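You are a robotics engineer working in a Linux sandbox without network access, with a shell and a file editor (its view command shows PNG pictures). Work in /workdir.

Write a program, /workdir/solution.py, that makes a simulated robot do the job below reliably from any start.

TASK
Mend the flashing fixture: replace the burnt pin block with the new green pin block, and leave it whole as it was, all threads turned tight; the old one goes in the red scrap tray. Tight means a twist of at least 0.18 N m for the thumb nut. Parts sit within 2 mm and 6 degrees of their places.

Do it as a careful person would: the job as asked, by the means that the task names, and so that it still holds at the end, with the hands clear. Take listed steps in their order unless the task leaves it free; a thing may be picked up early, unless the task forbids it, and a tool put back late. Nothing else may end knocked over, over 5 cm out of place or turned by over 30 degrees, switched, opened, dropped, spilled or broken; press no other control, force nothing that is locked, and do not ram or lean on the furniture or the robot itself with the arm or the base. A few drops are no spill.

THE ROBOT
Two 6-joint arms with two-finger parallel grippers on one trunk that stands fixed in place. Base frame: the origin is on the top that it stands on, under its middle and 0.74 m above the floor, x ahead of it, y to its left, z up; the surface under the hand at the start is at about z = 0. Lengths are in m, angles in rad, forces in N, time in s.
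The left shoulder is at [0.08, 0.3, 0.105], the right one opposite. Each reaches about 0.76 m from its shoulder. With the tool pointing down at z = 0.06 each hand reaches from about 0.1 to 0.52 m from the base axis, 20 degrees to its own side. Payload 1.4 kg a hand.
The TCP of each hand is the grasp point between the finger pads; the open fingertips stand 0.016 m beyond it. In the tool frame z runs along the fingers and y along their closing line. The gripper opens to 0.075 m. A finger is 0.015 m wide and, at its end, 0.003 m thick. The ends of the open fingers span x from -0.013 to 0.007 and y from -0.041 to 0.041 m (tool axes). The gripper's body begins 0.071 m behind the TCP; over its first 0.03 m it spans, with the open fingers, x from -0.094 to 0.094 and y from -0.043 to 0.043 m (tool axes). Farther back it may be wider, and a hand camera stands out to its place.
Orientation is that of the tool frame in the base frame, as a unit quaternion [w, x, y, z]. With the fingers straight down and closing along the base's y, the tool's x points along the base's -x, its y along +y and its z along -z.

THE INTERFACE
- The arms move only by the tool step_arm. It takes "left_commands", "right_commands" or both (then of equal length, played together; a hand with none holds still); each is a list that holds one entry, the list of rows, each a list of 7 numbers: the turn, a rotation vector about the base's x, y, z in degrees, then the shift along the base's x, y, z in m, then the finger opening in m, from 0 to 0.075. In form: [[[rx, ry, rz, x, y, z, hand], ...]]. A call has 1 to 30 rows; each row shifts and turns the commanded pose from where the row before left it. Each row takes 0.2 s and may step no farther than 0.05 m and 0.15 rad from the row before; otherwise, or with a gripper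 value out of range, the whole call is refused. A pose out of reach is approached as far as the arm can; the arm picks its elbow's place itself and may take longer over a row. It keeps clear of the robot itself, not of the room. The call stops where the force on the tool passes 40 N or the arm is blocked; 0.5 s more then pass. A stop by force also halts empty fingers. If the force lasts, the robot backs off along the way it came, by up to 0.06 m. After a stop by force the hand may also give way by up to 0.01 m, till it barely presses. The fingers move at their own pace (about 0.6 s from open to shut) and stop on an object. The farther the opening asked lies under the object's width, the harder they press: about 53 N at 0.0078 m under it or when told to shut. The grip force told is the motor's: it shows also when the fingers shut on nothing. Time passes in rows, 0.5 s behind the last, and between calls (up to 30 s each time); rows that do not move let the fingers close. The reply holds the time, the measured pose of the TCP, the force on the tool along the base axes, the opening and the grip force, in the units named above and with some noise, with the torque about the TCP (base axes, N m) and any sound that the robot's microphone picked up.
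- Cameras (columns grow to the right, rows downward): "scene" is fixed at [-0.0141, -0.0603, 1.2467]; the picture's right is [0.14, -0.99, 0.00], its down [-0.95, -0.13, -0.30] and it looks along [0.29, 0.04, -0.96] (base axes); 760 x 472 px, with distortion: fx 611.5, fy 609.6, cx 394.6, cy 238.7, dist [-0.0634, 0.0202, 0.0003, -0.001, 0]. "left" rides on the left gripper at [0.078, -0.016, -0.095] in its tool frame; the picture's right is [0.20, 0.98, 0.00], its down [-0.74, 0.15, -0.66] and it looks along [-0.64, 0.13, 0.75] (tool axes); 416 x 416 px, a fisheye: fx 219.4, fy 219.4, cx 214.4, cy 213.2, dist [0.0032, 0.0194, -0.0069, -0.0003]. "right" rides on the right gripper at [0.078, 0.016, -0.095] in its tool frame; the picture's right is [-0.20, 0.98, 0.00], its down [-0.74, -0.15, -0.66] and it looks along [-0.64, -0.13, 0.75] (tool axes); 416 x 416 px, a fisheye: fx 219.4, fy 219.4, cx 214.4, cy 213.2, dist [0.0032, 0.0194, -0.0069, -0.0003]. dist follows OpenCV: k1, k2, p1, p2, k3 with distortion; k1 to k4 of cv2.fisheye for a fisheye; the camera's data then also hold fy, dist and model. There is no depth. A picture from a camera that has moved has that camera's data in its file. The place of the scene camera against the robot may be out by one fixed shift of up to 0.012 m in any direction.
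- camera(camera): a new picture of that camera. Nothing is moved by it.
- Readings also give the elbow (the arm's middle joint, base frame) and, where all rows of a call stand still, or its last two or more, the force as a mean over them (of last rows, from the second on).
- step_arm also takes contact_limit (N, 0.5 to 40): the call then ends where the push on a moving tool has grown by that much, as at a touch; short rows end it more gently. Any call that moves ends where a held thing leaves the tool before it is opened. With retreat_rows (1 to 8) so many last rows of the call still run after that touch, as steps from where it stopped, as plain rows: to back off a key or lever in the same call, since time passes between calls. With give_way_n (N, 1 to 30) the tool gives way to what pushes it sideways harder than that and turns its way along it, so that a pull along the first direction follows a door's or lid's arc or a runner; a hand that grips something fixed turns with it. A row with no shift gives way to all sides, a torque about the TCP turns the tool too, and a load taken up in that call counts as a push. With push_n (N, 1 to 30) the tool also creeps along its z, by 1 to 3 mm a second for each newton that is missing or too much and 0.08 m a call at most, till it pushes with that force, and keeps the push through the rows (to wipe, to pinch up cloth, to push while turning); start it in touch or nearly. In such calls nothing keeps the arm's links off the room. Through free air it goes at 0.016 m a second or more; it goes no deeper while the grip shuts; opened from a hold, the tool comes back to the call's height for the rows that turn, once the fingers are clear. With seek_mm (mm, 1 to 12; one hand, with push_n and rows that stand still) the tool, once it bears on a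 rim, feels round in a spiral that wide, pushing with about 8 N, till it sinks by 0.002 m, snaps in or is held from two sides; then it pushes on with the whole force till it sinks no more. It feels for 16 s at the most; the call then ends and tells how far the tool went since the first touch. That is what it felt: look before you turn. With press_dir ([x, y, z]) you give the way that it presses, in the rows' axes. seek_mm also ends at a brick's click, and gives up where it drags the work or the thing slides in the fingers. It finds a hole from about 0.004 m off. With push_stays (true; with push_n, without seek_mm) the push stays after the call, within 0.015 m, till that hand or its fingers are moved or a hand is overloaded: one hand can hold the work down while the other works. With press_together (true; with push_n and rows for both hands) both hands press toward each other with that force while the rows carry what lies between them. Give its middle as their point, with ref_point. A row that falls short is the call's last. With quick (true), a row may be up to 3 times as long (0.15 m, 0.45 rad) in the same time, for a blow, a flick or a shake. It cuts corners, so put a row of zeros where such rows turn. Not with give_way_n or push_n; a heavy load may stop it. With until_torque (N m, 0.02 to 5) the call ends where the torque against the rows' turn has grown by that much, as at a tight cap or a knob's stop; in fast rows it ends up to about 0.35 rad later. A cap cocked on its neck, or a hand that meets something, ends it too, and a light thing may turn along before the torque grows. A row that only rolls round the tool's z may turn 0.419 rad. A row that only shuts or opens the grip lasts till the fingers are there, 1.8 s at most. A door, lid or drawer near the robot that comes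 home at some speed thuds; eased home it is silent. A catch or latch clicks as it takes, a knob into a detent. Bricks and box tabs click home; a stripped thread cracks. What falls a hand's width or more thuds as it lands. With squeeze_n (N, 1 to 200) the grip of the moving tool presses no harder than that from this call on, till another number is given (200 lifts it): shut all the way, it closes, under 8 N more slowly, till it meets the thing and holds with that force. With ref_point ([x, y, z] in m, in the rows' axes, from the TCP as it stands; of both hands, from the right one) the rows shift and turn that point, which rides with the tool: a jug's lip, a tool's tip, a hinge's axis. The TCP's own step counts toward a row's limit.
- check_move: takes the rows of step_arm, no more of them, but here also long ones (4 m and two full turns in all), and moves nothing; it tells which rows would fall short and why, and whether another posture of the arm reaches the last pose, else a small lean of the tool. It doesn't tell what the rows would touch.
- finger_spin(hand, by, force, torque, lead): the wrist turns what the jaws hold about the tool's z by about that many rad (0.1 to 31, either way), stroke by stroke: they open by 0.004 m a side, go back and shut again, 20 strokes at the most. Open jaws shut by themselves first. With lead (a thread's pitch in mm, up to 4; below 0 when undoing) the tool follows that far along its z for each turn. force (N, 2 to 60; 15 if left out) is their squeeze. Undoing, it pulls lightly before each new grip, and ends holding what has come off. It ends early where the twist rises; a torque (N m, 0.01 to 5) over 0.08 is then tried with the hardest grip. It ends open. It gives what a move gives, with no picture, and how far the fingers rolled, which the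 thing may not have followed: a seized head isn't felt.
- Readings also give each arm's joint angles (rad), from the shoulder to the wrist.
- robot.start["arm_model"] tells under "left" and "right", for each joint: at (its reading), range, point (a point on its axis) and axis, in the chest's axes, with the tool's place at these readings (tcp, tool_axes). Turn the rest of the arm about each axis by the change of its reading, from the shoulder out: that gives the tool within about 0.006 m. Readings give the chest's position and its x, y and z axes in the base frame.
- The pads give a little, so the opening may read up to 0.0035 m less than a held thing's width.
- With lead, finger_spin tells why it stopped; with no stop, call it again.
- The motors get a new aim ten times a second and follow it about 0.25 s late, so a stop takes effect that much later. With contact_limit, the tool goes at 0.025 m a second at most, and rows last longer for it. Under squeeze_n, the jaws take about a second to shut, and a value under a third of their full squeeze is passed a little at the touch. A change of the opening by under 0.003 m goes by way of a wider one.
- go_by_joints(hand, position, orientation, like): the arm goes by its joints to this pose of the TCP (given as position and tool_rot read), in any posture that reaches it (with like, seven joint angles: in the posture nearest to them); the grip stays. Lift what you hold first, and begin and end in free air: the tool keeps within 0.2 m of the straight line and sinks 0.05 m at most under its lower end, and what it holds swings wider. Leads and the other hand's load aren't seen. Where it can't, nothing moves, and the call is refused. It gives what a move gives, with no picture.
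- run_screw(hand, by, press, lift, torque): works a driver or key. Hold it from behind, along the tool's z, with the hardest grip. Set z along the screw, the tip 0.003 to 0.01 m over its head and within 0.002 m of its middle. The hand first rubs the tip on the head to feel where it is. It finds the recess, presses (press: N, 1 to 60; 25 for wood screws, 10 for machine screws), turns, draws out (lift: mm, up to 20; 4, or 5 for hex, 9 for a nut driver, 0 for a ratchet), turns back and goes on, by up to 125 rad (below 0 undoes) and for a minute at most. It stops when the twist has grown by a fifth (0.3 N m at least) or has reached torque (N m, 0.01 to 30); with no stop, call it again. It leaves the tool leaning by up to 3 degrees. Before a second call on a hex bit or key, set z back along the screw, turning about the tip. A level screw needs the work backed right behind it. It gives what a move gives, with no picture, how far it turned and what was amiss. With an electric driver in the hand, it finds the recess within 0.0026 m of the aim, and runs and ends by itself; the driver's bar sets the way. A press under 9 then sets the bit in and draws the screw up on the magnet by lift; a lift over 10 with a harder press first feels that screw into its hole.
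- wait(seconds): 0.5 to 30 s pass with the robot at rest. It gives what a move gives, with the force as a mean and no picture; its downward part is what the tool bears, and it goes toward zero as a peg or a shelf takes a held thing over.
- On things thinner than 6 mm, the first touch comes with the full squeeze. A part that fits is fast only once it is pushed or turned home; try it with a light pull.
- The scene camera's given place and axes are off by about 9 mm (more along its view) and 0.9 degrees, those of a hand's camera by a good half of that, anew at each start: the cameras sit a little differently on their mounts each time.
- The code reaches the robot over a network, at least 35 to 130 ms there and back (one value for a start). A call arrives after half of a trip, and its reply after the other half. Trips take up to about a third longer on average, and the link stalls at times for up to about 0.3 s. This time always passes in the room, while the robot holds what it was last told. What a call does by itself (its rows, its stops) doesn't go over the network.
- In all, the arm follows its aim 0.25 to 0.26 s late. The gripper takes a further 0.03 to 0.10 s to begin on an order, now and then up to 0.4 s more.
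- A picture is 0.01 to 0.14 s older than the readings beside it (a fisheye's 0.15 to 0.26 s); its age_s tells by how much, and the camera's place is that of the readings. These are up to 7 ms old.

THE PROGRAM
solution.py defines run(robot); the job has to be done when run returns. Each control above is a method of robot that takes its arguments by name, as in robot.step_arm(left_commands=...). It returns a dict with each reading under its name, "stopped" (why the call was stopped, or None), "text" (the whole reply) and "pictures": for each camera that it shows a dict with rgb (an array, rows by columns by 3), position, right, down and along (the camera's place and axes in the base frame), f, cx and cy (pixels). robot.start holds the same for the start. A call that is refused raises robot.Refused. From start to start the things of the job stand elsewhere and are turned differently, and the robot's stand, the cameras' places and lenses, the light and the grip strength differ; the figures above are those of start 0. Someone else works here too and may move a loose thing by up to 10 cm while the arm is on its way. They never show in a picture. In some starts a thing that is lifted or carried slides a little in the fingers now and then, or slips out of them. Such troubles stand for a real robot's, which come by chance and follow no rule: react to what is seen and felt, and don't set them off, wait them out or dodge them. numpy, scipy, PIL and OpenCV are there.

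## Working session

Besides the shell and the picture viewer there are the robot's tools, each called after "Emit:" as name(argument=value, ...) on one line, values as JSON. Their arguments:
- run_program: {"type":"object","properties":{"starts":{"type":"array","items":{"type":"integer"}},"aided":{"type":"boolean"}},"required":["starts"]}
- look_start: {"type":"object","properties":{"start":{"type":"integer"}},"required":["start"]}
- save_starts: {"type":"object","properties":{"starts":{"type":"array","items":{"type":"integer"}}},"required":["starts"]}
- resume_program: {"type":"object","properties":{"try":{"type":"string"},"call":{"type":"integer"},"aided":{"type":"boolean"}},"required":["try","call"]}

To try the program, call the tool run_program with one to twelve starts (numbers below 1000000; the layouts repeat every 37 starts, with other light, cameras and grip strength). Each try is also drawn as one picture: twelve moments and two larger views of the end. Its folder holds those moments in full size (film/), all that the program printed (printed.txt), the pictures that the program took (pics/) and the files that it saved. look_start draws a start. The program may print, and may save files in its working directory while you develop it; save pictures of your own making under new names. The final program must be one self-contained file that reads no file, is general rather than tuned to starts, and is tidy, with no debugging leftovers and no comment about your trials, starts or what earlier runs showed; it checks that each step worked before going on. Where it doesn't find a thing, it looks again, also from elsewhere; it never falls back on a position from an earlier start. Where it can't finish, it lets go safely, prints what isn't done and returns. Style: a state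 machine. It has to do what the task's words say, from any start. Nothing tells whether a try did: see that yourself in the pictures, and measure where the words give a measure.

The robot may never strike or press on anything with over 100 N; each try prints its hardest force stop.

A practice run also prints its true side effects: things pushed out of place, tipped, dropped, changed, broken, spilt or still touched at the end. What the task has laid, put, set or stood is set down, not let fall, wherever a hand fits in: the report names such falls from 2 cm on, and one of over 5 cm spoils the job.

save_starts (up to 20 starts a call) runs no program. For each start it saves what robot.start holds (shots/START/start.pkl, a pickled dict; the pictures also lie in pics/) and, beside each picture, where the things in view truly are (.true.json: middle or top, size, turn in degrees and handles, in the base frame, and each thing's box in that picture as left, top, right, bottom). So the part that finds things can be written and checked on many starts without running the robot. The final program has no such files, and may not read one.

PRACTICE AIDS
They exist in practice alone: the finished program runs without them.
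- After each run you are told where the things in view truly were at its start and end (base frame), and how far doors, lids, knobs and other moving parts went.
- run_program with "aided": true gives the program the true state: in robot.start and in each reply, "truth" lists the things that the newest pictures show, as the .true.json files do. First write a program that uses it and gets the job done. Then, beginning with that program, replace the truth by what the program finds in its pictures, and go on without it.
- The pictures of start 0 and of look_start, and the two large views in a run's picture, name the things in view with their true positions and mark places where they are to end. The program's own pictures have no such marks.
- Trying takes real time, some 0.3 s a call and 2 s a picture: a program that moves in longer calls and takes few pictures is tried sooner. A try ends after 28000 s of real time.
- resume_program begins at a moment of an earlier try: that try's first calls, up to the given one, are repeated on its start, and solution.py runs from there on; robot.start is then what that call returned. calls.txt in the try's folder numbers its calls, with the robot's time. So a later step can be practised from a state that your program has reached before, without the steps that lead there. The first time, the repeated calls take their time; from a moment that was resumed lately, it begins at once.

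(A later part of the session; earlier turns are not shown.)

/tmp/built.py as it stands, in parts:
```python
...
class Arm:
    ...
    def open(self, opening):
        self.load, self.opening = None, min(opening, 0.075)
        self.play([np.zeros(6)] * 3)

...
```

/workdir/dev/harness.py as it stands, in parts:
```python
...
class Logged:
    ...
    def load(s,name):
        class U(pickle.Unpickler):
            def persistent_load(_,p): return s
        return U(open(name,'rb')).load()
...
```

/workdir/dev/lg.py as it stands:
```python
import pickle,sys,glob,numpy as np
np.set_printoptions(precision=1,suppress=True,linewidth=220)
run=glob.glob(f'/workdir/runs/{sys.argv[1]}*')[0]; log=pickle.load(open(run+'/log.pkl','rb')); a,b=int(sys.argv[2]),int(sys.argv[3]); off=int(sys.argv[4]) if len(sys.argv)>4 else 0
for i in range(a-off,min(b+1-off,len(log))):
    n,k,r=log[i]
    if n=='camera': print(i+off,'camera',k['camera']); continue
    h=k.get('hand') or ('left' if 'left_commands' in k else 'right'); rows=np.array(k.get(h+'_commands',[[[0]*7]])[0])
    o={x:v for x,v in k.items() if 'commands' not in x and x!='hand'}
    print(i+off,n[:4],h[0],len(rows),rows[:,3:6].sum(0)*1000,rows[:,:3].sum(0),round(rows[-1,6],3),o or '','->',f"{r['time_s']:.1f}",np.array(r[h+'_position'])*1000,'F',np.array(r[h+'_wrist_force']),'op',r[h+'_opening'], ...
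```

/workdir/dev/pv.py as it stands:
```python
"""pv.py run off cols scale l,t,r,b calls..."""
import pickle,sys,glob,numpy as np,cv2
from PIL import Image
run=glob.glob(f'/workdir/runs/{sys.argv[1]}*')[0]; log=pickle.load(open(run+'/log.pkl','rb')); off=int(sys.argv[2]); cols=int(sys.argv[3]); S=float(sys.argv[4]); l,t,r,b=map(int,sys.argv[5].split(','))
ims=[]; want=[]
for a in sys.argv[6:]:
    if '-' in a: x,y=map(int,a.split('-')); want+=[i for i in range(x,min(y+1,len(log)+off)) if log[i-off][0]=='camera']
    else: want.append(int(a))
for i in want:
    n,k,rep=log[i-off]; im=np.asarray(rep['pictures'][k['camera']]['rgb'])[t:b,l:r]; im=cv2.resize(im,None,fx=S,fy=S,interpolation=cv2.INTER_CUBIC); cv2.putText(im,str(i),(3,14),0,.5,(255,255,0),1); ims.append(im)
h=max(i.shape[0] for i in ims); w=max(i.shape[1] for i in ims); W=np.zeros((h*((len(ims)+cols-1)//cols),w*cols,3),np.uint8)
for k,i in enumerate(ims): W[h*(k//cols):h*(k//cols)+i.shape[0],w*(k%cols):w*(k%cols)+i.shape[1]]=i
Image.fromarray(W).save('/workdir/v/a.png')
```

Emit:
run_program(starts=[1,4,10,12], aided=true)

```text
start 1: the program ran to its end; ended at 161 s after 93 calls; force stops 0; side effects: fx nut1 is still touched; picture: runs/015_start1/film.png
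truly, at the start (base frame, m): green pin block middle [0.343, 0.194, 0.009], turned -99.0 degrees; nest plate middle [0.3, 0.04, 0.037], turned -90.0 degrees; reference board middle [0.3, 0.04, 0.041], turned -90.0 degrees; red bridge middle [0.3, 0.04, 0.05], turned -90.0 degrees; thumb nut middle [0.3, 0.096, 0.066], turned -90.0 degrees; thumb nut middle [0.3, -0.016, 0.066], turned -90.0 degrees; red scrap tray top [0.32, -0.156, 0.004], turned -59.0 degrees; white plug middle [0.351, 0.295, 0.005], turned -90.0 degrees; white plug middle [0.351, 0.341, 0.005], turned -90.0 degrees; blue plug middle [0.348, 0.395, 0.005], turned -90.0 degrees; blue plug middle [0.347, 0.441, 0.005], turned -90.0 degrees; red scrap tray middle [0.32, -0.156, 0.014], turned -59.0 degrees; docked watch head middle [0.469, 0.47, 0.051], turned -20.0 degrees; white lead middle [0.229, 0.318, 0.002]; red plug middle [0.348, 0.495, 0.005], turned -90.0 degrees; blue lead middle [0.229, 0.418, 0.002]
truly, at the end (base frame, m): green pin block middle [0.343, 0.194, 0.009], turned -99.0 degrees; nest plate middle [0.3, 0.04, 0.037], turned -90.0 degrees; reference board middle [0.3, 0.04, 0.041], turned -90.0 degrees; red bridge middle [0.3, 0.04, 0.05], turned -90.0 degrees; thumb nut middle [0.3, 0.096, 0.066], turned -90.0 degrees; thumb nut middle [0.181, 0.15, 0.095], turned 108.0 degrees; burnt pin block middle [0.3, 0.04, 0.027], turned -90.0 degrees; red scrap tray top [0.32, -0.156, 0.004], turned -59.0 degrees; white plug middle [0.351, 0.295, 0.005], turned -90.0 degrees; white plug middle [0.351, 0.341, 0.005], turned -90.0 degrees; blue plug middle [0.348, 0.395, 0.005], turned -90.0 degrees; docked watch head middle [0.469, 0.47, 0.051], turned -20.0 degrees; blue plug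 middle [0.347, 0.441, 0.005], turned -90.0 degrees; white lead middle [0.229, 0.318, 0.002]; red plug middle [0.348, 0.495, 0.005], turned -90.0 degrees; blue lead middle [0.229, 0.418, 0.002]
[0] survey r  27s/57s 
[16] allot r green pin block 27s/0s [343.0, 194.0, 9.0] y-99.0 t0
[16] unscrew r right thumb nut 142s/251s [300.0, 96.0, 66.0] y-90.0 t0 [300.0, -16.0, 72.0] y109.0 t0
    nut 59.1/59.0 59.4/59.0 59.5/59.6 60.2/60.1 60.6/60.7 61.0/61.2 61.7/61.8 62.3/62.3 63.0/62.9 63.3/63.4 64.0/64.0 64.5/64.6 65.1/65.1 64.8/65.0
[85] grasp r right thumb nut 146s/10s [300.0, 96.0, 66.0] y-90.0 t0 [301.0, -14.0, 83.0] y107.0 t1
park, right thumb nut: the right arm did not get through: out of reach
[88] park r right thumb nut 151s/13s [300.0, 96.0, 66.0] y-90.0 t0 [188.0, 143.0, 90.0] y108.0 t8
[89] recover r right thumb nut 153s/3s [300.0, 96.0, 66.0] y-90.0 t0 [188.0, 145.0, 111.0] y108.0 t10
park, right thumb nut: the right arm did not get through: out of reach
[90] park r right thumb nut 156s/8s [300.0, 96.0, 66.0] y-90.0 t0 [181.0, 147.0, 103.0] y108.0 t10
[91] recover r right thumb nut 158s/4s [300.0, 96.0, 66.0] y-90.0 t0 [181.0, 151.0, 121.0] y108.0 t13
park, right thumb nut: the right arm did not get through: out of reach
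[92] park r right thumb nut 161s/7s [300.0, 96.0, 66.0] y-90.0 t0 [181.0, 150.0, 95.0] y108.0 t10

start 4: the program ran to its end; ended at 1175 s after 678 calls; force stops 0; side effects: none; picture: runs/015_start4/film.png
truly, at the start (base frame, m): green pin block middle [0.38, 0.086, 0.009], turned 32.0 degrees; nest plate middle [0.35, -0.06, 0.037], turned -90.0 degrees; reference board middle [0.35, -0.06, 0.041], turned -90.0 degrees; red bridge middle [0.35, -0.06, 0.05], turned -90.0 degrees; thumb nut middle [0.35, -0.004, 0.066], turned -90.0 degrees; thumb nut middle [0.35, -0.116, 0.066], turned -90.0 degrees; burnt pin block middle [0.35, -0.06, 0.027], turned -90.0 degrees; red scrap tray top [0.372, -0.277, 0.004], turned -99.0 degrees; blue plug middle [0.398, 0.295, 0.005], turned -90.0 degrees; red scrap tray middle [0.372, -0.277, 0.014], turned -99.0 degrees; blue plug middle [0.397, 0.341, 0.005], turned -90.0 degrees; white plug middle [0.401, 0.241, 0.005], turned -90.0 degrees; red plug middle [0.398, 0.395, 0.005], turned -90.0 degrees; white plug middle [0.401, 0.195, 0.005], turned -90.0 degrees; docked watch head middle [0.519, 0.37, 0.051], turned -20.0 degrees; blue lead middle [0.279, 0.318, 0.002]
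truly, at the end (base frame, m): green pin block middle [0.35, -0.06, 0.027], turned -90.0 degrees; nest plate middle [0.35, -0.06, 0.037], turned -90.0 degrees; reference board middle [0.351, -0.061, 0.041], turned -88.0 degrees; red bridge middle [0.35, -0.06, 0.05], turned -90.0 degrees; thumb nut middle [0.35, -0.004, 0.066], turned -118.0 degrees; thumb nut middle [0.35, -0.116, 0.066], turned 71.0 degrees; burnt pin block middle [0.372, -0.278, 0.013], turned -99.0 degrees; red scrap tray top [0.372, -0.277, 0.004], turned -99.0 degrees; red scrap tray middle [0.372, -0.277, 0.014], turned -99.0 degrees; blue plug middle [0.398, 0.295, 0.005], turned -90.0 degrees; blue plug middle [0.397, 0.341, 0.005], turned -90.0 degrees; docked watch head middle [0.519, 0.37, 0.051], turned -20.0 degrees; blue lead middle [0.279, 0.318, 0.002]; white lead middle [0.279, 0.218, 0.002]; fixture leaflet middle [0.584, -0.051, 0.133], turned -81.0 degrees; wiring chart middle [0.687, 0.468, 0.144], turned -90.0 degrees
0.69  0.13 -0.03] [-1.05 -0.32 -0.17] True
[412] check r reference board 617s/2s [351.0, -61.0, 41.0] y-88.0 t0
[413] pick r red bridge 627s/18s [178.0, -59.0, 10.0] y-91.0 t0
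[422] grasp r red bridge 631s/8s [181.0, -56.0, 19.0] y-91.0 t0
    [453] lower True z-expected -2.2 xy [-1.69  0.9 ]
[425] seat r red bridge 661s/68s [350.0, -60.0, 50.0] y-90.0 t0
    [457] seat off [-0.84 -0.25 -0.39] [-0.13  0.17 -0.09] True
[456] check r red bridge 661s/2s [350.0, -60.0, 50.0] y-90.0 t0
[457] pick r left thumb nut 680s/30s [236.0, 52.0, 7.0] y-60.0 t0 [274.0, -177.0, 7.0] y138.0 t0
[472] grasp r left thumb nut 684s/8s [234.0, 49.0, 15.0] y-60.0 t0 [274.0, -177.0, 7.0] y138.0 t0
    [501] lower True z-expected -2.8 xy [-0.88 -0.17]
[475] seat r left thumb nut 713s/61s [350.0, -4.0, 72.0] y-90.0 t0 [274.0, -177.0, 7.0] y138.0 t0
    [505] seat off [-0.48  0.38 -0.01] [-0.09 -0.36  0.  ] True
[504] check r left thumb nut 713s/1s [350.0, -4.0, 72.0] y-90.0 t0 [274.0, -177.0, 7.0] y138.0 t0
[505] screw r left thumb nut 835s/220s [350.0, -4.0, 66.0] y-33.0 t0 [274.0, -177.0, 7.0] y138.0 t0
    nut 65.7/65.0 65.4/65.0 65.3/64.4 64.3/63.9 63.8/63.3 63.1/62.8 63.0/62.2 62.0/61.7 61.9/61.1 61.3/60.6 60.3/60.0 60.3/59.4 59.9/58.9
[571] tighten r left thumb nut 914s/167s [350.0, -4.0, 66.0] y-120.0 t0 [274.0, -177.0, 7.0] y138.0 t0
    nut 59.4/59.0 59.2/59.0 60.7/59.0 59.7/59.0
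[588] pick r right thumb nut 937s/37s [350.0, -4.0, 66.0] y-120.0 t0 [274.0, -177.0, 7.0] y138.0 t0
[604] grasp r right thumb nut 941s/9s [350.0, -4.0, 66.0] y-120.0 t0 [273.0, -177.0, 17.0] y138.0 t0
    [617] lower True z-expected -2.7 xy [-0.6  -0.34]
[607] seat r right thumb nut 961s/48s [350.0, -4.0, 66.0] y-120.0 t0 [350.0, -116.0, 72.0] y138.0 t0
    [621] seat off [-0.5   0.03 -0.46] [ 0.16 -0.49 -0.  ] True
[620] check r right thumb nut 961s/2s [350.0, -4.0, 66.0] y-120.0 t0 [350.0, -116.0, 72.0] y138.0 t0
[621] screw r right thumb nut 1067s/217s [350.0, -4.0, 66.0] y-120.0 t0 [350.0, -116.0, 66.0] y131.0 t0
    nut 66.0/65.0 65.9/65.0 65.4/64.4 65.1/63.9 64.5/63.3 64.0/62.8 63.5/62.2 63.2/61.7 62.3/61.1 61.8/60.6 61.4/60.0 60.7/59.4 60.0/58.9
[666] tighten r right thumb nut 1170s/203s [350.0, -4.0, 66.0] y-118.0 t0 [350.0, -116.0, 66.0] y71.0 t0
    nut 60.0/59.0 60.3/59.0 60.0/59.0
[677] inspect r right thumb nut 1170s/0s [350.0, -4.0, 66.0] y-118.0 t0 [350.0, -116.0, 66.0] y71.0 t0
Done
[677] finish r right thumb nut 1175s/6s [350.0, -4.0, 66.0] y-118.0 t0 [350.0, -116.0, 66.0] y71.0 t0

start 10: the program ran to its end; ended at 156 s after 92 calls; force stops 0; side effects: none; picture: runs/015_start10/film.png
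truly, at the start (base frame, m): green pin block middle [0.4, 0.025, 0.009], turned 149.0 degrees; nest plate middle [0.3, 0.04, 0.037], turned -90.0 degrees; reference board middle [0.3, 0.04, 0.041], turned -90.0 degrees; red bridge middle [0.3, 0.04, 0.05], turned -90.0 degrees; thumb nut middle [0.3, 0.096, 0.066], turned -90.0 degrees; thumb nut middle [0.3, -0.016, 0.066], turned -90.0 degrees; red scrap tray top [0.272, -0.142, 0.004], turned -122.0 degrees; white plug middle [0.351, 0.295, 0.005], turned -90.0 degrees; white plug middle [0.351, 0.341, 0.005], turned -90.0 degrees; blue plug middle [0.348, 0.395, 0.005], turned -90.0 degrees; blue plug middle [0.347, 0.441, 0.005], turned -90.0 degrees; docked watch head middle [0.469, 0.47, 0.051], turned -20.0 degrees; white lead middle [0.229, 0.318, 0.002]; red plug middle [0.348, 0.495, 0.005], turned -90.0 degrees; blue lead middle [0.229, 0.418, 0.002]; red scrap tray middle [0.272, -0.142, 0.014], turned -122.0 degrees
truly, at the end (base frame, m): green pin block middle [0.4, 0.025, 0.009], turned 149.0 degrees; nest plate middle [0.3, 0.04, 0.037], turned -90.0 degrees; reference board middle [0.3, 0.04, 0.041], turned -90.0 degrees; red bridge middle [0.3, 0.04, 0.05], turned -90.0 degrees; thumb nut middle [0.3, 0.096, 0.066], turned -90.0 degrees; thumb nut middle [0.3, -0.016, 0.072], turned -118.0 degrees; red scrap tray top [0.272, -0.142, 0.004], turned -122.0 degrees; red scrap tray middle [0.272, -0.142, 0.014], turned -122.0 degrees; fixture leaflet middle [0.575, -0.066, 0.133], turned -92.0 degrees; white plug middle [0.351, 0.295, 0.005], turned -90.0 degrees; white lead middle [0.229, 0.318, 0.002]; white plug middle [0.351, 0.341, 0.005], turned -90.0 degrees
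[0] survey r  27s/56s 
[16] allot r green pin block 27s/1s [400.0, 25.0, 9.0] y149.0 t0
unscrew, right thumb nut: it does not show on its stud
[17] unscrew l right thumb nut 51s/43s [300.0, 96.0, 66.0] y-90.0 t0 [300.0, -16.0, 67.0] y106.0 t0
    nut 59.1/59.0 59.4/59.0
[26] recover l right thumb nut 54s/4s [300.0, 96.0, 66.0] y-90.0 t0 [300.0, -16.0, 67.0] y106.0 t0
unscrew, right thumb nut: it does not show on its stud
[28] unscrew l right thumb nut 67s/33s [300.0, 96.0, 66.0] y-90.0 t0 [300.0, -16.0, 67.0] y-56.0 t0
    nut 59.6/59.6 59.7/59.6
[38] recover l right thumb nut 70s/4s [300.0, 96.0, 66.0] y-90.0 t0 [300.0, -16.0, 67.0] y-56.0 t0
unscrew, right thumb nut: it does not show on its stud
[40] unscrew l right thumb nut 156s/181s [300.0, 96.0, 66.0] y-90.0 t0 [300.0, -16.0, 72.0] y-118.0 t0
    nut 60.1/60.1 60.2/60.1 62.3/60.7 62.0/61.2 61.9/61.8 62.6/62.3 62.5/62.9 63.8/63.4 63.9/64.0 63.3/64.6

start 12: the program ran to its end; ended at 357 s after 211 calls; force stops 0; side effects: fx bridge is still touched; picture: runs/015_start12/film.png
truly, at the start (base frame, m): green pin block middle [0.448, 0.176, 0.009], turned -19.0 degrees; nest plate middle [0.35, -0.01, 0.037], turned -90.0 degrees; reference board middle [0.35, -0.01, 0.041], turned -90.0 degrees; red bridge middle [0.35, -0.01, 0.05], turned -90.0 degrees; thumb nut middle [0.35, 0.046, 0.066], turned -90.0 degrees; thumb nut middle [0.35, -0.066, 0.066], turned -90.0 degrees; red scrap tray top [0.335, -0.196, 0.004], turned -83.0 degrees; white plug middle [0.401, 0.291, 0.005], turned -90.0 degrees; white plug middle [0.401, 0.245, 0.005], turned -90.0 degrees; blue plug middle [0.398, 0.345, 0.005], turned -90.0 degrees; blue plug middle [0.397, 0.391, 0.005], turned -90.0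 degrees; red scrap tray middle [0.335, -0.196, 0.014], turned -83.0 degrees; white lead middle [0.279, 0.268, 0.002]; docked watch head middle [0.519, 0.42, 0.051], turned -20.0 degrees; blue lead middle [0.279, 0.368, 0.002]; red plug middle [0.398, 0.445, 0.005], turned -90.0 degrees
truly, at the end (base frame, m): green pin block middle [0.448, 0.176, 0.009], turned -19.0 degrees; nest plate middle [0.35, -0.01, 0.037], turned -90.0 degrees; reference board middle [0.35, -0.01, 0.041], turned -90.0 degrees; red bridge middle [0.165, -0.129, 0.04], turned -90.0 degrees; thumb nut middle [0.396, 0.122, 0.007], turned 89.0 degrees; thumb nut middle [0.247, -0.116, 0.007], turned 74.0 degrees; burnt pin block middle [0.35, -0.01, 0.027], turned -90.0 degrees; red scrap tray top [0.335, -0.196, 0.004], turned -83.0 degrees; red scrap tray middle [0.335, -0.196, 0.014], turned -83.0 degrees; fixture leaflet middle [0.645, -0.082, 0.133], turned -95.0 degrees; white lead middle [0.279, 0.268, 0.002]; white plug middle [0.401, 0.245, 0.005], turned -90.0 degrees
[0] survey r  29s/56s 
[16] allot r green pin block 29s/1s [448.0, 176.0, 9.0] y-19.0 t0
[16] unscrew r right thumb nut 152s/259s [350.0, 46.0, 66.0] y-90.0 t0 [350.0, -66.0, 72.0] y72.0 t0
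    nut 59.2/59.0 59.3/59.0 59.7/59.6 60.5/60.1 60.1/60.7 61.3/61.2 61.9/61.8 62.5/62.3 62.6/62.9 63.9/63.4 63.8/64.0 64.7/64.6 65.1/65.1 65.3/65.0
[91] grasp r right thumb nut 156s/10s [350.0, 46.0, 66.0] y-90.0 t0 [353.0, -63.0, 81.0] y72.0 t1
    [99] lower True z-expected -3.6 xy [ 1.51 -1.02]
[94] park r right thumb nut 171s/32s [350.0, 46.0, 66.0] y-90.0 t0 [247.0, -116.0, 7.0] y74.0 t0
[101] check r right thumb nut 171s/2s [350.0, 46.0, 66.0] y-90.0 t0 [247.0, -116.0, 7.0] y74.0 t0
[104] unscrew l left thumb nut 299s/260s [350.0, 46.0, 72.0] y87.0 t0 [247.0, -116.0, 7.0] y74.0 t0
    nut 59.1/59.0 59.3/59.0 59.3/59.6 59.8/60.1 60.4/60.7 60.9/61.2 61.5/61.8 62.0/62.3 62.7/62.9 63.2/63.4 63.5/64.0 64.6/64.6 64.8/65.1 65.1/65.0
[173] grasp l left thumb nut 303s/10s [350.0, 46.0, 81.0] y88.0 t0 [247.0, -116.0, 7.0] y74.0 t0
    [181] lower True z-expected -3.1 xy [-2.19  0.81]
[176] park l left thumb nut 318s/35s [396.0, 122.0, 7.0] y89.0 t0 [247.0, -116.0, 7.0] y74.0 t0
[183] check l left thumb nut 318s/2s [396.0, 122.0, 7.0] y89.0 t0 [247.0, -116.0, 7.0] y74.0 t0
[184] pick l red bridge 335s/31s [350.0, -10.0, 50.0] y-90.0 t0
[200] grasp l red bridge 340s/14s [352.0, -12.0, 84.0] y-90.0 t1
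park, red bridge: the spot is taken
[203] park l red bridge 344s/10s [175.0, -4.0, 44.0] y-90.0 t1
[205] recover l red bridge 347s/4s [175.0, -5.0, 65.0] y-90.0 t1
park, red bridge: the spot is taken
[206] park l red bridge 350s/9s [219.0, 136.0, 46.0] y-119.0 t2
[208] recover l red bridge 352s/4s [220.0, 134.0, 68.0] y-119.0 t2
park, red bridge: the spot is taken
[209] park l red bridge 356s/12s [165.0, -129.0, 40.0] y-90.0 t1
```

```bash
cd /workdir; cat runs/015_start4/printed.txt | head -75 | cut -c1-150; python3 dev/lg.py 015_start1 88 93 | cut -c1-300; python3 - <<'E'
import pickle
log=pickle.load(open('/workdir/runs/015_start1/log.pkl','rb'))
print([l for l in log[89][2]['text'].split('\n') if 'reach' in l or 'joint' in l])
E
```

```text
[0] survey r  29s/58s 
[16] allot r green pin block 29s/1s [380.0, 86.0, 9.0] y32.0 t0
[16] unscrew r right thumb nut 143s/240s [350.0, -4.0, 66.0] y-90.0 t0 [350.0, -116.0, 72.0] y141.0 t0
    nut 58.9/59.0 59.2/59.0 59.8/59.6 60.0/60.1 60.7/60.7 61.2/61.2 61.7/61.8 62.3/62.3 63.0/62.9 63.6/63.4 64.0/64.0 64.4/64.6 65.3/65.1 64.7/65.0
[81] grasp r right thumb nut 147s/9s [350.0, -4.0, 66.0] y-90.0 t0 [350.0, -117.0, 80.0] y138.0 t0
    [89] lower True z-expected -4.7 xy [-1.35 -3.22]
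[84] park r right thumb nut 162s/33s [350.0, -4.0, 66.0] y-90.0 t0 [274.0, -177.0, 7.0] y138.0 t0
[91] check r right thumb nut 162s/2s [350.0, -4.0, 66.0] y-90.0 t0 [274.0, -177.0, 7.0] y138.0 t0
unscrew, left thumb nut: the fingers have lost it
[92] unscrew r left thumb nut 188s/64s [350.0, -4.0, 67.0] y164.0 t0 [274.0, -177.0, 7.0] y138.0 t0
    nut 58.7/59.0 59.2/59.0 60.0/59.6
[106] recover r left thumb nut 192s/8s [350.0, -4.0, 67.0] y163.0 t0 [274.0, -177.0, 7.0] y138.0 t0
[108] unscrew r left thumb nut 290s/200s [350.0, -4.0, 72.0] y-61.0 t0 [274.0, -177.0, 7.0] y138.0 t0
    nut 60.2/60.1 60.0/60.1 60.8/60.7 61.2/61.2 61.7/61.8 62.1/62.3 62.7/62.9 63.2/63.4 63.7/64.0 64.3/64.6 65.0/65.1 65.3/65.0
[163] grasp r left thumb nut 293s/10s [352.0, -1.0, 84.0] y-61.0 t1 [274.0, -177.0, 7.0] y138.0 t0
    [171] lower True z-expected -2.5 xy [ 1.32 -0.06]
[166] park r left thumb nut 307s/30s [236.0, 52.0, 7.0] y-60.0 t0 [274.0, -177.0, 7.0] y138.0 t0
[173] check r left thumb nut 307s/2s [236.0, 52.0, 7.0] y-60.0 t0 [274.0, -177.0, 7.0] y138.0 t0
[174] pick r red bridge 322s/30s [350.0, -60.0, 50.0] y-90.0 t0
[190] grasp r red bridge 328s/13s [352.0, -58.0, 82.0] y-90.0 t0
    [198] lower True z-expected -3.2 xy [0.7  0.28]
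[193] park r red bridge 340s/27s [178.0, -59.0, 10.0] y-91.0 t0
[200] check r red bridge 340s/2s [178.0, -59.0, 10.0] y-91.0 t0
    [215] lower True z-expected -0.9 xy [-0.07 -0.22]
[201] pick r reference board 356s/31s [350.0, -60.0, 41.0] y-90.0 t0
[216] grasp r reference board 360s/11s [351.0, -58.0, 47.0] y-90.0 t0
    [224] lower True z-expected -0.9 xy [0.68 1.14]
[219] park r reference board 372s/26s [291.0, 68.0, 4.0] y-91.0 t0
[226] check r reference board 372s/2s [291.0, 68.0, 4.0] y-91.0 t0
[227] pick r nest plate 388s/28s [350.0, -60.0, 37.0] y-90.0 t0
[243] grasp r nest plate 394s/13s [351.0, -57.0, 77.0] y-90.0 t1
    [254] lower True z-expected 0.3 xy [0.05 0.39]
[246] park r nest plate 410s/32s [249.0, -59.0, 3.0] y-90.0 t0
[256] check r nest plate 410s/2s [249.0, -59.0, 3.0] y-90.0 t0
[257] pick r burnt pin block 432s/33s [350.0, -60.0, 27.0] y-90.0 t0
[273] grasp r burnt pin block 435s/9s [350.0, -60.0, 34.0] y-90.0 t0
    [283] lower True z-expected -3.9 xy [-2.34 -0.14]
[276] discard r burnt pin block 470s/83s [372.0, -278.0, 13.0] y-99.0 t0
[285] check r burnt pin block 470s/1s [372.0, -278.0, 13.0] y-99.0 t0
[287] pick l green pin block 491s/27s [380.0, 86.0, 9.0] y32.0 t0
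[303] grasp l green pin block 495s/8s [380.0, 85.0, 16.0] y32.0 t0
    [328] lower True z-expected -1.3 xy [ 0.41 -0.12]
[306] seat l green pin block 523s/58s [350.0, -60.0, 27.0] y-90.0 t0
    [332] seat off [-0.15 -0.39  0.75] [-0.51  0.51  0.43] True
[331] check l green pin block 523s/1s [350.0, -60.0, 27.0] y-90.0 t0
    [346] lower True z-expected -0.4 xy [ 0.65 -0.9 ]
[333] pick r nest plate 546s/28s [249.0, -59.0, 3.0] y-90.0 t0
[347] grasp r nest plate 550s/9s [249.0, -59.0, 11.0] y-90.0 t0
    [358] lower True z-expected -2.0 xy [-0.04 -0.29]
[350] seat r nest plate 566s/34s [350.0, -60.0, 37.0] y-90.0 t0
    [362] seat off [ 0.69 -1.35  0.38] [0.03 0.   0.05] True
[361] check r nest plate 566s/1s [350.0, -60.0, 37.0] y-90.0 t0
    [381] lower True z-expected -1.3 xy [ 2.21 -0.81]
[362] pick r reference board 587s/34s [293.0, 67.0, 4.0] y-90.0 t0
[382] grasp r reference board 592s/10s [295.0, 69.0, 15.0] y-90.0 t0
    [409] lower True z-expected -3.3 xy [ 0.22 -0.3 ]
[385] seat r reference board 617s/58s [351.0, -61.0, 41.0] y-88.0 t0
    [413] seat off [ 0.69  0.13 -0.03] [-1.05 -0.32 -0.17] True
[412] check r reference board 617s/2s [351.0, -61.0, 41.0] y-88.0 t0
[413] pick r red bridge 627s/18s [178.0, -59.0, 10.0] y-91.0 t0
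[422] grasp r red bridge 631s/8s [181.0, -56.0, 19.0] y-91.0 t0
    [453] lower True z-expected -2.2 xy [-1.69  0.9 ]
[425] seat r red bridge 661s/68s [350.0, -60.0, 50.0] y-90.0 t0
    [457] seat off [-0.84 -0.25 -0.39] [-0.13  0.17 -0.09] True
[456] check r red bridge 661s/2s [350.0, -60.0, 50.0] y-90.0 t0
[457] pick r left thumb nut 680s/30s [236.0, 52.0, 7.0] y-60.0 t0 [274.0, -177.0, 7.0] y138.0 t0
[472] grasp r left thumb nut 684s/8s [234.0, 49.0, 15.0] y-60.0 t0 [274.0, -177.0, 7.0] y138.0 t0
    [501] lower True z-expected -2.8 xy [-0.88 -0.17]
[475] seat r left thumb nut 713s/61s [350.0, -4.0, 72.0] y-90.0 t0 [274.0, -177.0, 7.0] y138.0 t0
    [505] seat off [-0.48  0.38 -0.01] [-0.09 -0.36  0.  ] True
[504] check r left thumb nut 713s/1s [350.0, -4.0, 72.0] y-90.0 t0 [274.0, -177.0, 7.0] y138.0 t0
[505] screw r left thumb nut 835s/220s [350.0, -4.0, 66.0] y-33.0 t0 [274.0, -177.0, 7.0] y138.0 t0
    nut 65.7/65.0 65.4/65.0 65.3/64.4 64.3/63.9 63.8/63.3 63.1/62.8 63.0/62.2 62.0/61.7 61.9/61.1 61.3/60.6 60.3/60.0 60.3/59.4 59.9/58.9
[571] tighten r left thumb nut 914s/167s [350.0, -4.0, 66.0] y-120.0 t0 [274.0, -177.0, 7.0] y138.0 t0
    nut 59.4/59.0 59.2/59.0 60.7/59.0 59.7/59.0
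88 step r 1 [-1.8 -0.9 -0.4] [-0.1 -0.2  0.2] 0.046  -> 149.5 [347.4 -74.2  83.1] F [ 3.1  1.7 -0.1] op 0.0456   
89 step r 1 [2.  1.2 1. ] [ 0.4 -0.6  0.3] 0.046  -> 150.3 [348.4 -73.2  83.2] F [ 0.6 -0.6  0.2] op 0.0456   
90 step r 1 [1.3 0.5 0.9] [ 0.3 -0.4  0.3] 0.046  -> 151.1 [349.3 -73.3  83.6] F [ 1.2  1.1 -1.2] op 0.0456   
91 step r 1 [0.6 0.5 0.6] [ 0.1 -0.3  0.3] 0.046  -> 152.0 [350.5 -72.5  85. ] F [2.5 1.4 1. ] op 0.0456   
92 step r 6 [0. 0. 0.] [0. 0. 0.] 0.0 {'squeeze_n': 40} -> 154.4 [350.2 -72.   85.4] F [1.1 0.4 0.3] op 0.0249   
93 step r 4 [ 0.   0.6 10.9] [ 0.  -0.5 -0. ] 0.0 {'contact_limit': 14} -> 155.8 [352.5 -69.7  94.3] F [ 1.1 -0.2  0. ] op 0.0249   
['left_joint angles: [0.0, 0.456, 0.0, 1.239, 1.417, 1.56, 0.019]', 'right_joint angles: [1.321, 0.853, 0.0, 0.681, 1.477, 1.525, -0.613]', 'right hand out of reach, approached as far as the arm can: row 12 (row 12: the arm would meet the other arm; short by 0.011 m and 0.017 rad)', "right joints allow a turn about the tool's z of: [0.0, -1.396]"]
```

View /workdir/runs/015_start4/film.png

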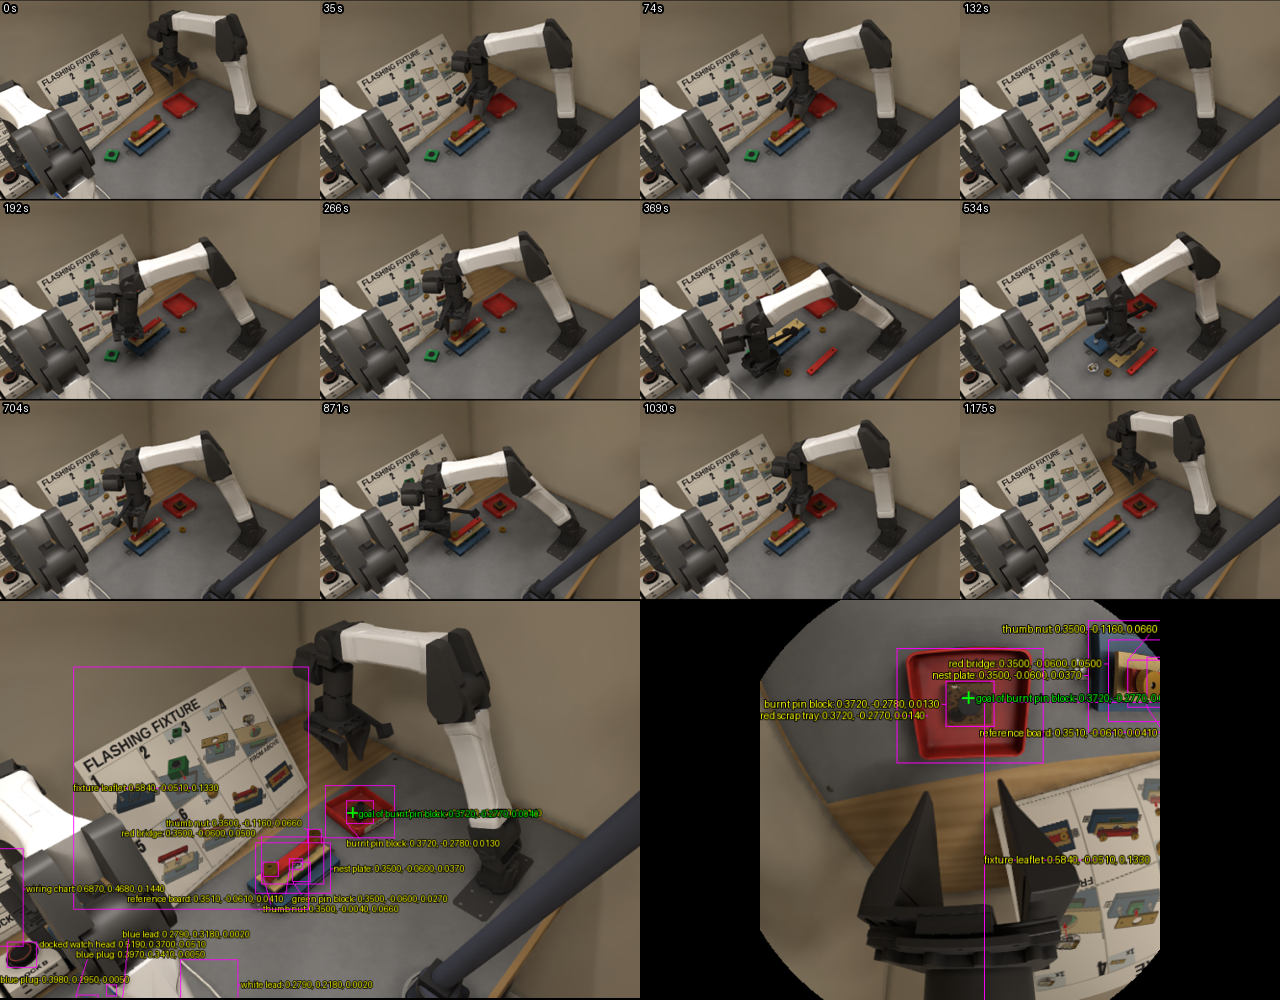

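```bash
cd /workdir; sed -i "s#glob.glob(f'/workdir/runs/{sys.argv\[1\]}\*')\[0\]#sorted(glob.glob(f'/workdir/runs/{sys.argv[1]}*'))[0]#" dev/lg.py dev/pv.py; python3 dev/lg.py 015_start4 97 107 | cut -c1-200; python3 dev/lg.py 015_start4 560 588 | cut -c1-220;  python3 dev/lg.py 015_start4 660 677 | grep -v 'step r 1 ' | cut -c1-220; df -h /workdir | tail -1; du -sh runs/015_start4 runs/015_start4/*; ls runs/015_start4/pics | wc -l; python3 - <<'E'
import pickle
log=pickle.load(open('/workdir/runs/015_start4/log.pkl','rb')); print(sum(n=='camera' for n,_,_ in log), sum(len(r.get('pictures',{})) for n,_,r in log))
E
python3 dev/pv.py 015_start10 0 4 1.2 0,0,416,330 17-40
```

```text
97 step r 1 [1.7 0.4 0.4] [ 0.5 -0.1 -0.4] 0.046  -> 170.7 [349.7  -6.4  78.5] F [-1.9 -1.4 -1. ] op 0.0453   
98 step r 12 [ 0.5 -0.  -3.4] [  8.1  -3.6 199.5] 0.0 {'quick': True, 'squeeze_n': 40} -> 174.4 [350.3  -6.3  75.2] F [ 0.5 -0.1  1.3] op 0.0246   
99 step r 12 [-0.4  0.   4. ] [  -8.1    3.6 -199.5] 0.046 {'quick': True} -> 177.6 [377.2 -13.   75. ] F [ 8.4 -1.5  1.7] op 0.0453   
100 camera right
101 step r 3 [-22.2   5.6   2.7] [ 1.9  5.  -0.9] 0.046  -> 179.1 [375.2 -12.2  75. ] F [12.1 -9.   1.6] op 0.045   
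102 step r 3 [-20.8   5.    2.7] [1.8 5.  0.4] 0.046  -> 180.2 [372.3 -11.1  74.5] F [ 21.6 -10.9   7.8] op 0.0447   
103 step r 2 [-18.7   4.3   3. ] [1.4 5.1 0.6] 0.046  -> 181.2 [370.3 -10.8  73.4] F [ 24.  -14.3  10.9] op 0.0444   
104 step r 2 [-17.3   4.    3.8] [1.4 4.9 0.3] 0.046  -> 182.7 [377.8 -12.3  73.7] F [ 3.6 -2.   3.8] op 0.0456 stopped in row 2 (right hand): the arm was blocked (hand on something outside); the comm
105 step r 3 [-22.6   5.1   3.6] [1.7 6.2 0.3] 0.046  -> 183.8 [376.7 -12.2  73.6] F [ 7.3 -4.6  4.4] op 0.0453   
106 step r 12 [ 2.7 -0.7 -3.5] [  8.4  -3.7 200.1] 0.0 {'quick': True, 'squeeze_n': 40} -> 188.1 [357.6   8.4  70.8] F [ 4.1  4.1 -0.4] op 0.0   
107 step r 3 [0. 0. 0.] [0. 0. 0.] 0.04  -> 189.5 [369.   24.   73.5] F [ 3.2  4.4 -3.6] op 0.0393   
560 step r 1 [ 0.3 -0.9  0.5] [-0.2  0.1 -0.1] 0.046  -> 814.9 [348.4  -3.6  77.1] F [-0.7 -1.1 -0.9] op 0.0456   
561 step r 1 [-0.3 -1.1 -0.3] [-0.3  0.2 -0.1] 0.046  -> 815.7 [349.   -4.8  79.3] F [-2.3 -1.3 -0.2] op 0.0456   
562 step r 1 [-0.7 -0.3 -1.9] [-0.1  0.1 -0.2] 0.046  -> 816.5 [348.4  -4.2  78.3] F [-1.7 -2.5 -0.4] op 0.0456   
563 step r 12 [ 0.9 -0.2  2.4] [  -8.5    4.7 -200.2] 0.0 {'quick': True, 'squeeze_n': 12} -> 821.0 [348.6  -6.6  79. ] F [2.6 0.4 5.2] op 0.0252   
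564 step r 12 [-0.9  0.2 -2.9] [  8.5  -4.7 200.2] 0.046 {'quick': True} -> 824.3 [347.5  -7.3  74.8] F [ 0.9  0.2 -0.5] op 0.0453   
565 camera right
566 step r 1 [0.4 1.8 0.8] [ 0.5 -0.1  0.6] 0.046  -> 825.4 [347.3  -6.3  75.4] F [2.1 2.1 0.2] op 0.0453   
567 step r 1 [0.5 1.1 0.3] [ 0.4 -0.  -0.1] 0.046  -> 826.2 [348.8  -4.7  76.5] F [-1.   0.1 -1. ] op 0.0453   
568 step r 12 [ 0.9 -0.5  2.5] [  -8.6    4.8 -200.3] 0.0 {'quick': True, 'squeeze_n': 12} -> 830.6 [349.   -6.5  79.5] F [ 1.4 -0.1  3.1] op 0.0246   
569 step r 11 [-0.3  0.  -2.9] [  7.3  -4.2 175.2] 0.046 {'quick': True} -> 833.7 [349.1  -5.3  75.8] F [2.2 2.  0.6] op 0.0456   
570 camera right
571 step r 1 [ 0.3  0.9 -0.1] [0.2 0.1 0.7] 0.046  -> 834.8 [349.4  -4.5  75.2] F [-0.3  0.5  0.1] op 0.0456   
572 fing r 1 [0 0 0] [0 0 0] 0 {'by': 4.5, 'force': 25, 'lead': 1.0, 'torque': 0.3} -> 871.4 [365.3  10.3  68.4] F [-1.  -1.  -1.3] op 0.0 the grip shut on nothing 3.386 
573 step r 17 [-15.8 -14.6  32.3] [-4.  -2.8 70.2] 0.046  -> 875.6 [346.4  -8.4 100.4] F [2.  2.  0.4] op 0.0453   
574 camera right
575 step r 5 [ -0.1  -0.8 -25. ] [-0.2  0.2 -0.6] 0.046  -> 877.5 [348.   -8.8  77.8] F [ 0.2 -0.1  1. ] op 0.0453   
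576 camera right
577 step r 1 [ 1.6  2.2 -1.9] [ 0.2  0.  -0.2] 0.046  -> 878.5 [349.4  -7.5  77.3] F [0.6 0.  1.3] op 0.0453   
578 step r 1 [ 0.6  1.3 -1.6] [ 0.   0.3 -0.2] 0.046  -> 879.3 [350.5  -5.4  73.9] F [-2.  -1.3  0.2] op 0.0453   
579 fing r 1 [0 0 0] [0 0 0] 0 {'by': 4.5, 'force': 25, 'lead': 1.0, 'torque': 0.3} -> 892.8 [350.8  -5.7  74.2] F [-0.7 -0.3  0.5] op 0.0384 the twist at the wrist rose to the torque asked for 0.122 
580 step r 3 [-0.5  0.1  0.9] [ 1.7 -0.6 16.2] 0.046 {'quick': True} -> 894.0 [350.   -7.8  73.2] F [2.6 3.4 1.1] op 0.0456   
581 camera right
582 step r 1 [-0.   2.3  1.4] [ 0.4 -0.   0.9] 0.046  -> 895.0 [351.8  -4.6  75.6] F [-0.6 -1.7 -0.4] op 0.0456   
583 step r 1 [-1.3  0.1 -0.3] [ 0.   0.2 -0. ] 0.046  -> 895.8 [350.5  -3.8  75.6] F [1.7 1.6 0.5] op 0.0456   
584 fing r 1 [0 0 0] [0 0 0] 0 {'by': 4.5, 'force': 25, 'lead': 1.0, 'torque': 0.3} -> 909.7 [350.7  -7.6  71.8] F [0.5 2.1 0.4] op 0.039 the twist at the wrist rose to the torque asked for 0.419 
585 step r 4 [-0.7  3.1  3.4] [ 0.8 -1.4 25.5] 0.046 {'quick': True} -> 911.1 [348.5  -5.6  73.8] F [3.4 2.7 1.5] op 0.045   
586 camera right
587 step r 1 [0.8 0.8 1.1] [ 0.1 -0.4  0.3] 0.046  -> 912.1 [349.8  -4.5  74.5] F [ 1.4  2.3 -0.3] op 0.045   
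588 step r 5 [ 0.1 -0.2 19. ] [-0.   0.2 -0.2] 0.046  -> 913.7 [351.4  -2.6  93.9] F [ 0.2 -0.8 -0.6] op 0.045   
660 camera right
661 step r 12 [ 0.2 -0.9  4.1] [  -8.7    6.  -200.4] 0.0 {'quick': True, 'squeeze_n': 12} -> 1055.9 [ 348.8 -116.9   77.6] F [ 0.8 -2.   1.5] op 0.0252   
662 step r 12 [-0.2  0.9 -4.6] [  8.7  -6.  200.4] 0.046 {'quick': True} -> 1059.2 [ 350.2 -113.8   73.4] F [ 2.   1.6 -0.1] op 0.0453   
663 camera right
664 step r 12 [ 0.3 -1.1  4.1] [  -8.5    6.  -200.3] 0.0 {'quick': True, 'squeeze_n': 12} -> 1064.0 [ 348.8 -116.4   76.7] F [ 2.  -0.2  2.2] op 0.0246   
665 step r 11 [ 0.1  0.3 -4.1] [  7.1  -5.3 175.2] 0.046 {'quick': True} -> 1067.0 [ 350.  -114.7   73.4] F [1.9 0.5 0. ] op 0.0456   
666 camera right
667 fing r 1 [0 0 0] [0 0 0] 0 {'by': 4.5, 'force': 25, 'lead': 1.0, 'torque': 0.3} -> 1087.5 [ 349.8 -118.9   76.9] F [-1.2 -0.8 -0.1] op 0.039 the twist at the wrist rose to the torque asked for 2.129 
668 step r 7 [-0.2  4.5 -3.2] [ 1.7 -3.3 98.2] 0.046 {'quick': True} -> 1089.7 [ 347.6 -117.3   72.7] F [ 2.2  0.1 -0.4] op 0.0459   
669 camera right
671 fing r 1 [0 0 0] [0 0 0] 0 {'by': 4.5, 'force': 25, 'lead': 1.0, 'torque': 0.3} -> 1136.9 [ 350.  -119.8   75.7] F [2.7 0.9 0.2] op 0.0747 the twist at the wrist rose to the torque asked for 0.733 
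672 step r 3 [ 0.2  5.4 -1.9] [ 0.8 -2.4 10.7] 0.046 {'quick': True} -> 1140.2 [ 349.6 -114.4   73.1] F [1.7 1.1 0. ] op 0.0462   
673 camera right
674 fing r 1 [0 0 0] [0 0 0] 0 {'by': 4.5, 'force': 25, 'lead': 1.0, 'torque': 0.3} -> 1165.1 [ 352.9 -124.1   74. ] F [-0.3 -0.6 -1. ] op 0.0591 the twist at the wrist rose to the torque asked for 0.75 
675 step r 3 [-3.2  9.2 -0.4] [ 0.4 -1.8  1.9] 0.046 {'quick': True} -> 1167.6 [ 348.3 -114.8   72.4] F [1.8 2.2 1.4] op 0.0471   
676 camera right
677 step r 5 [-1.   0.1 19. ] [0.1 0.6 0.2] 0.046  -> 1170.0 [ 350.2 -113.7   92.4] F [-0.9  0.4 -0.7] op 0.0453   
/dev/vda        252G  2.7G   79G   4% /
182M	runs/015_start4
334
164 167
```

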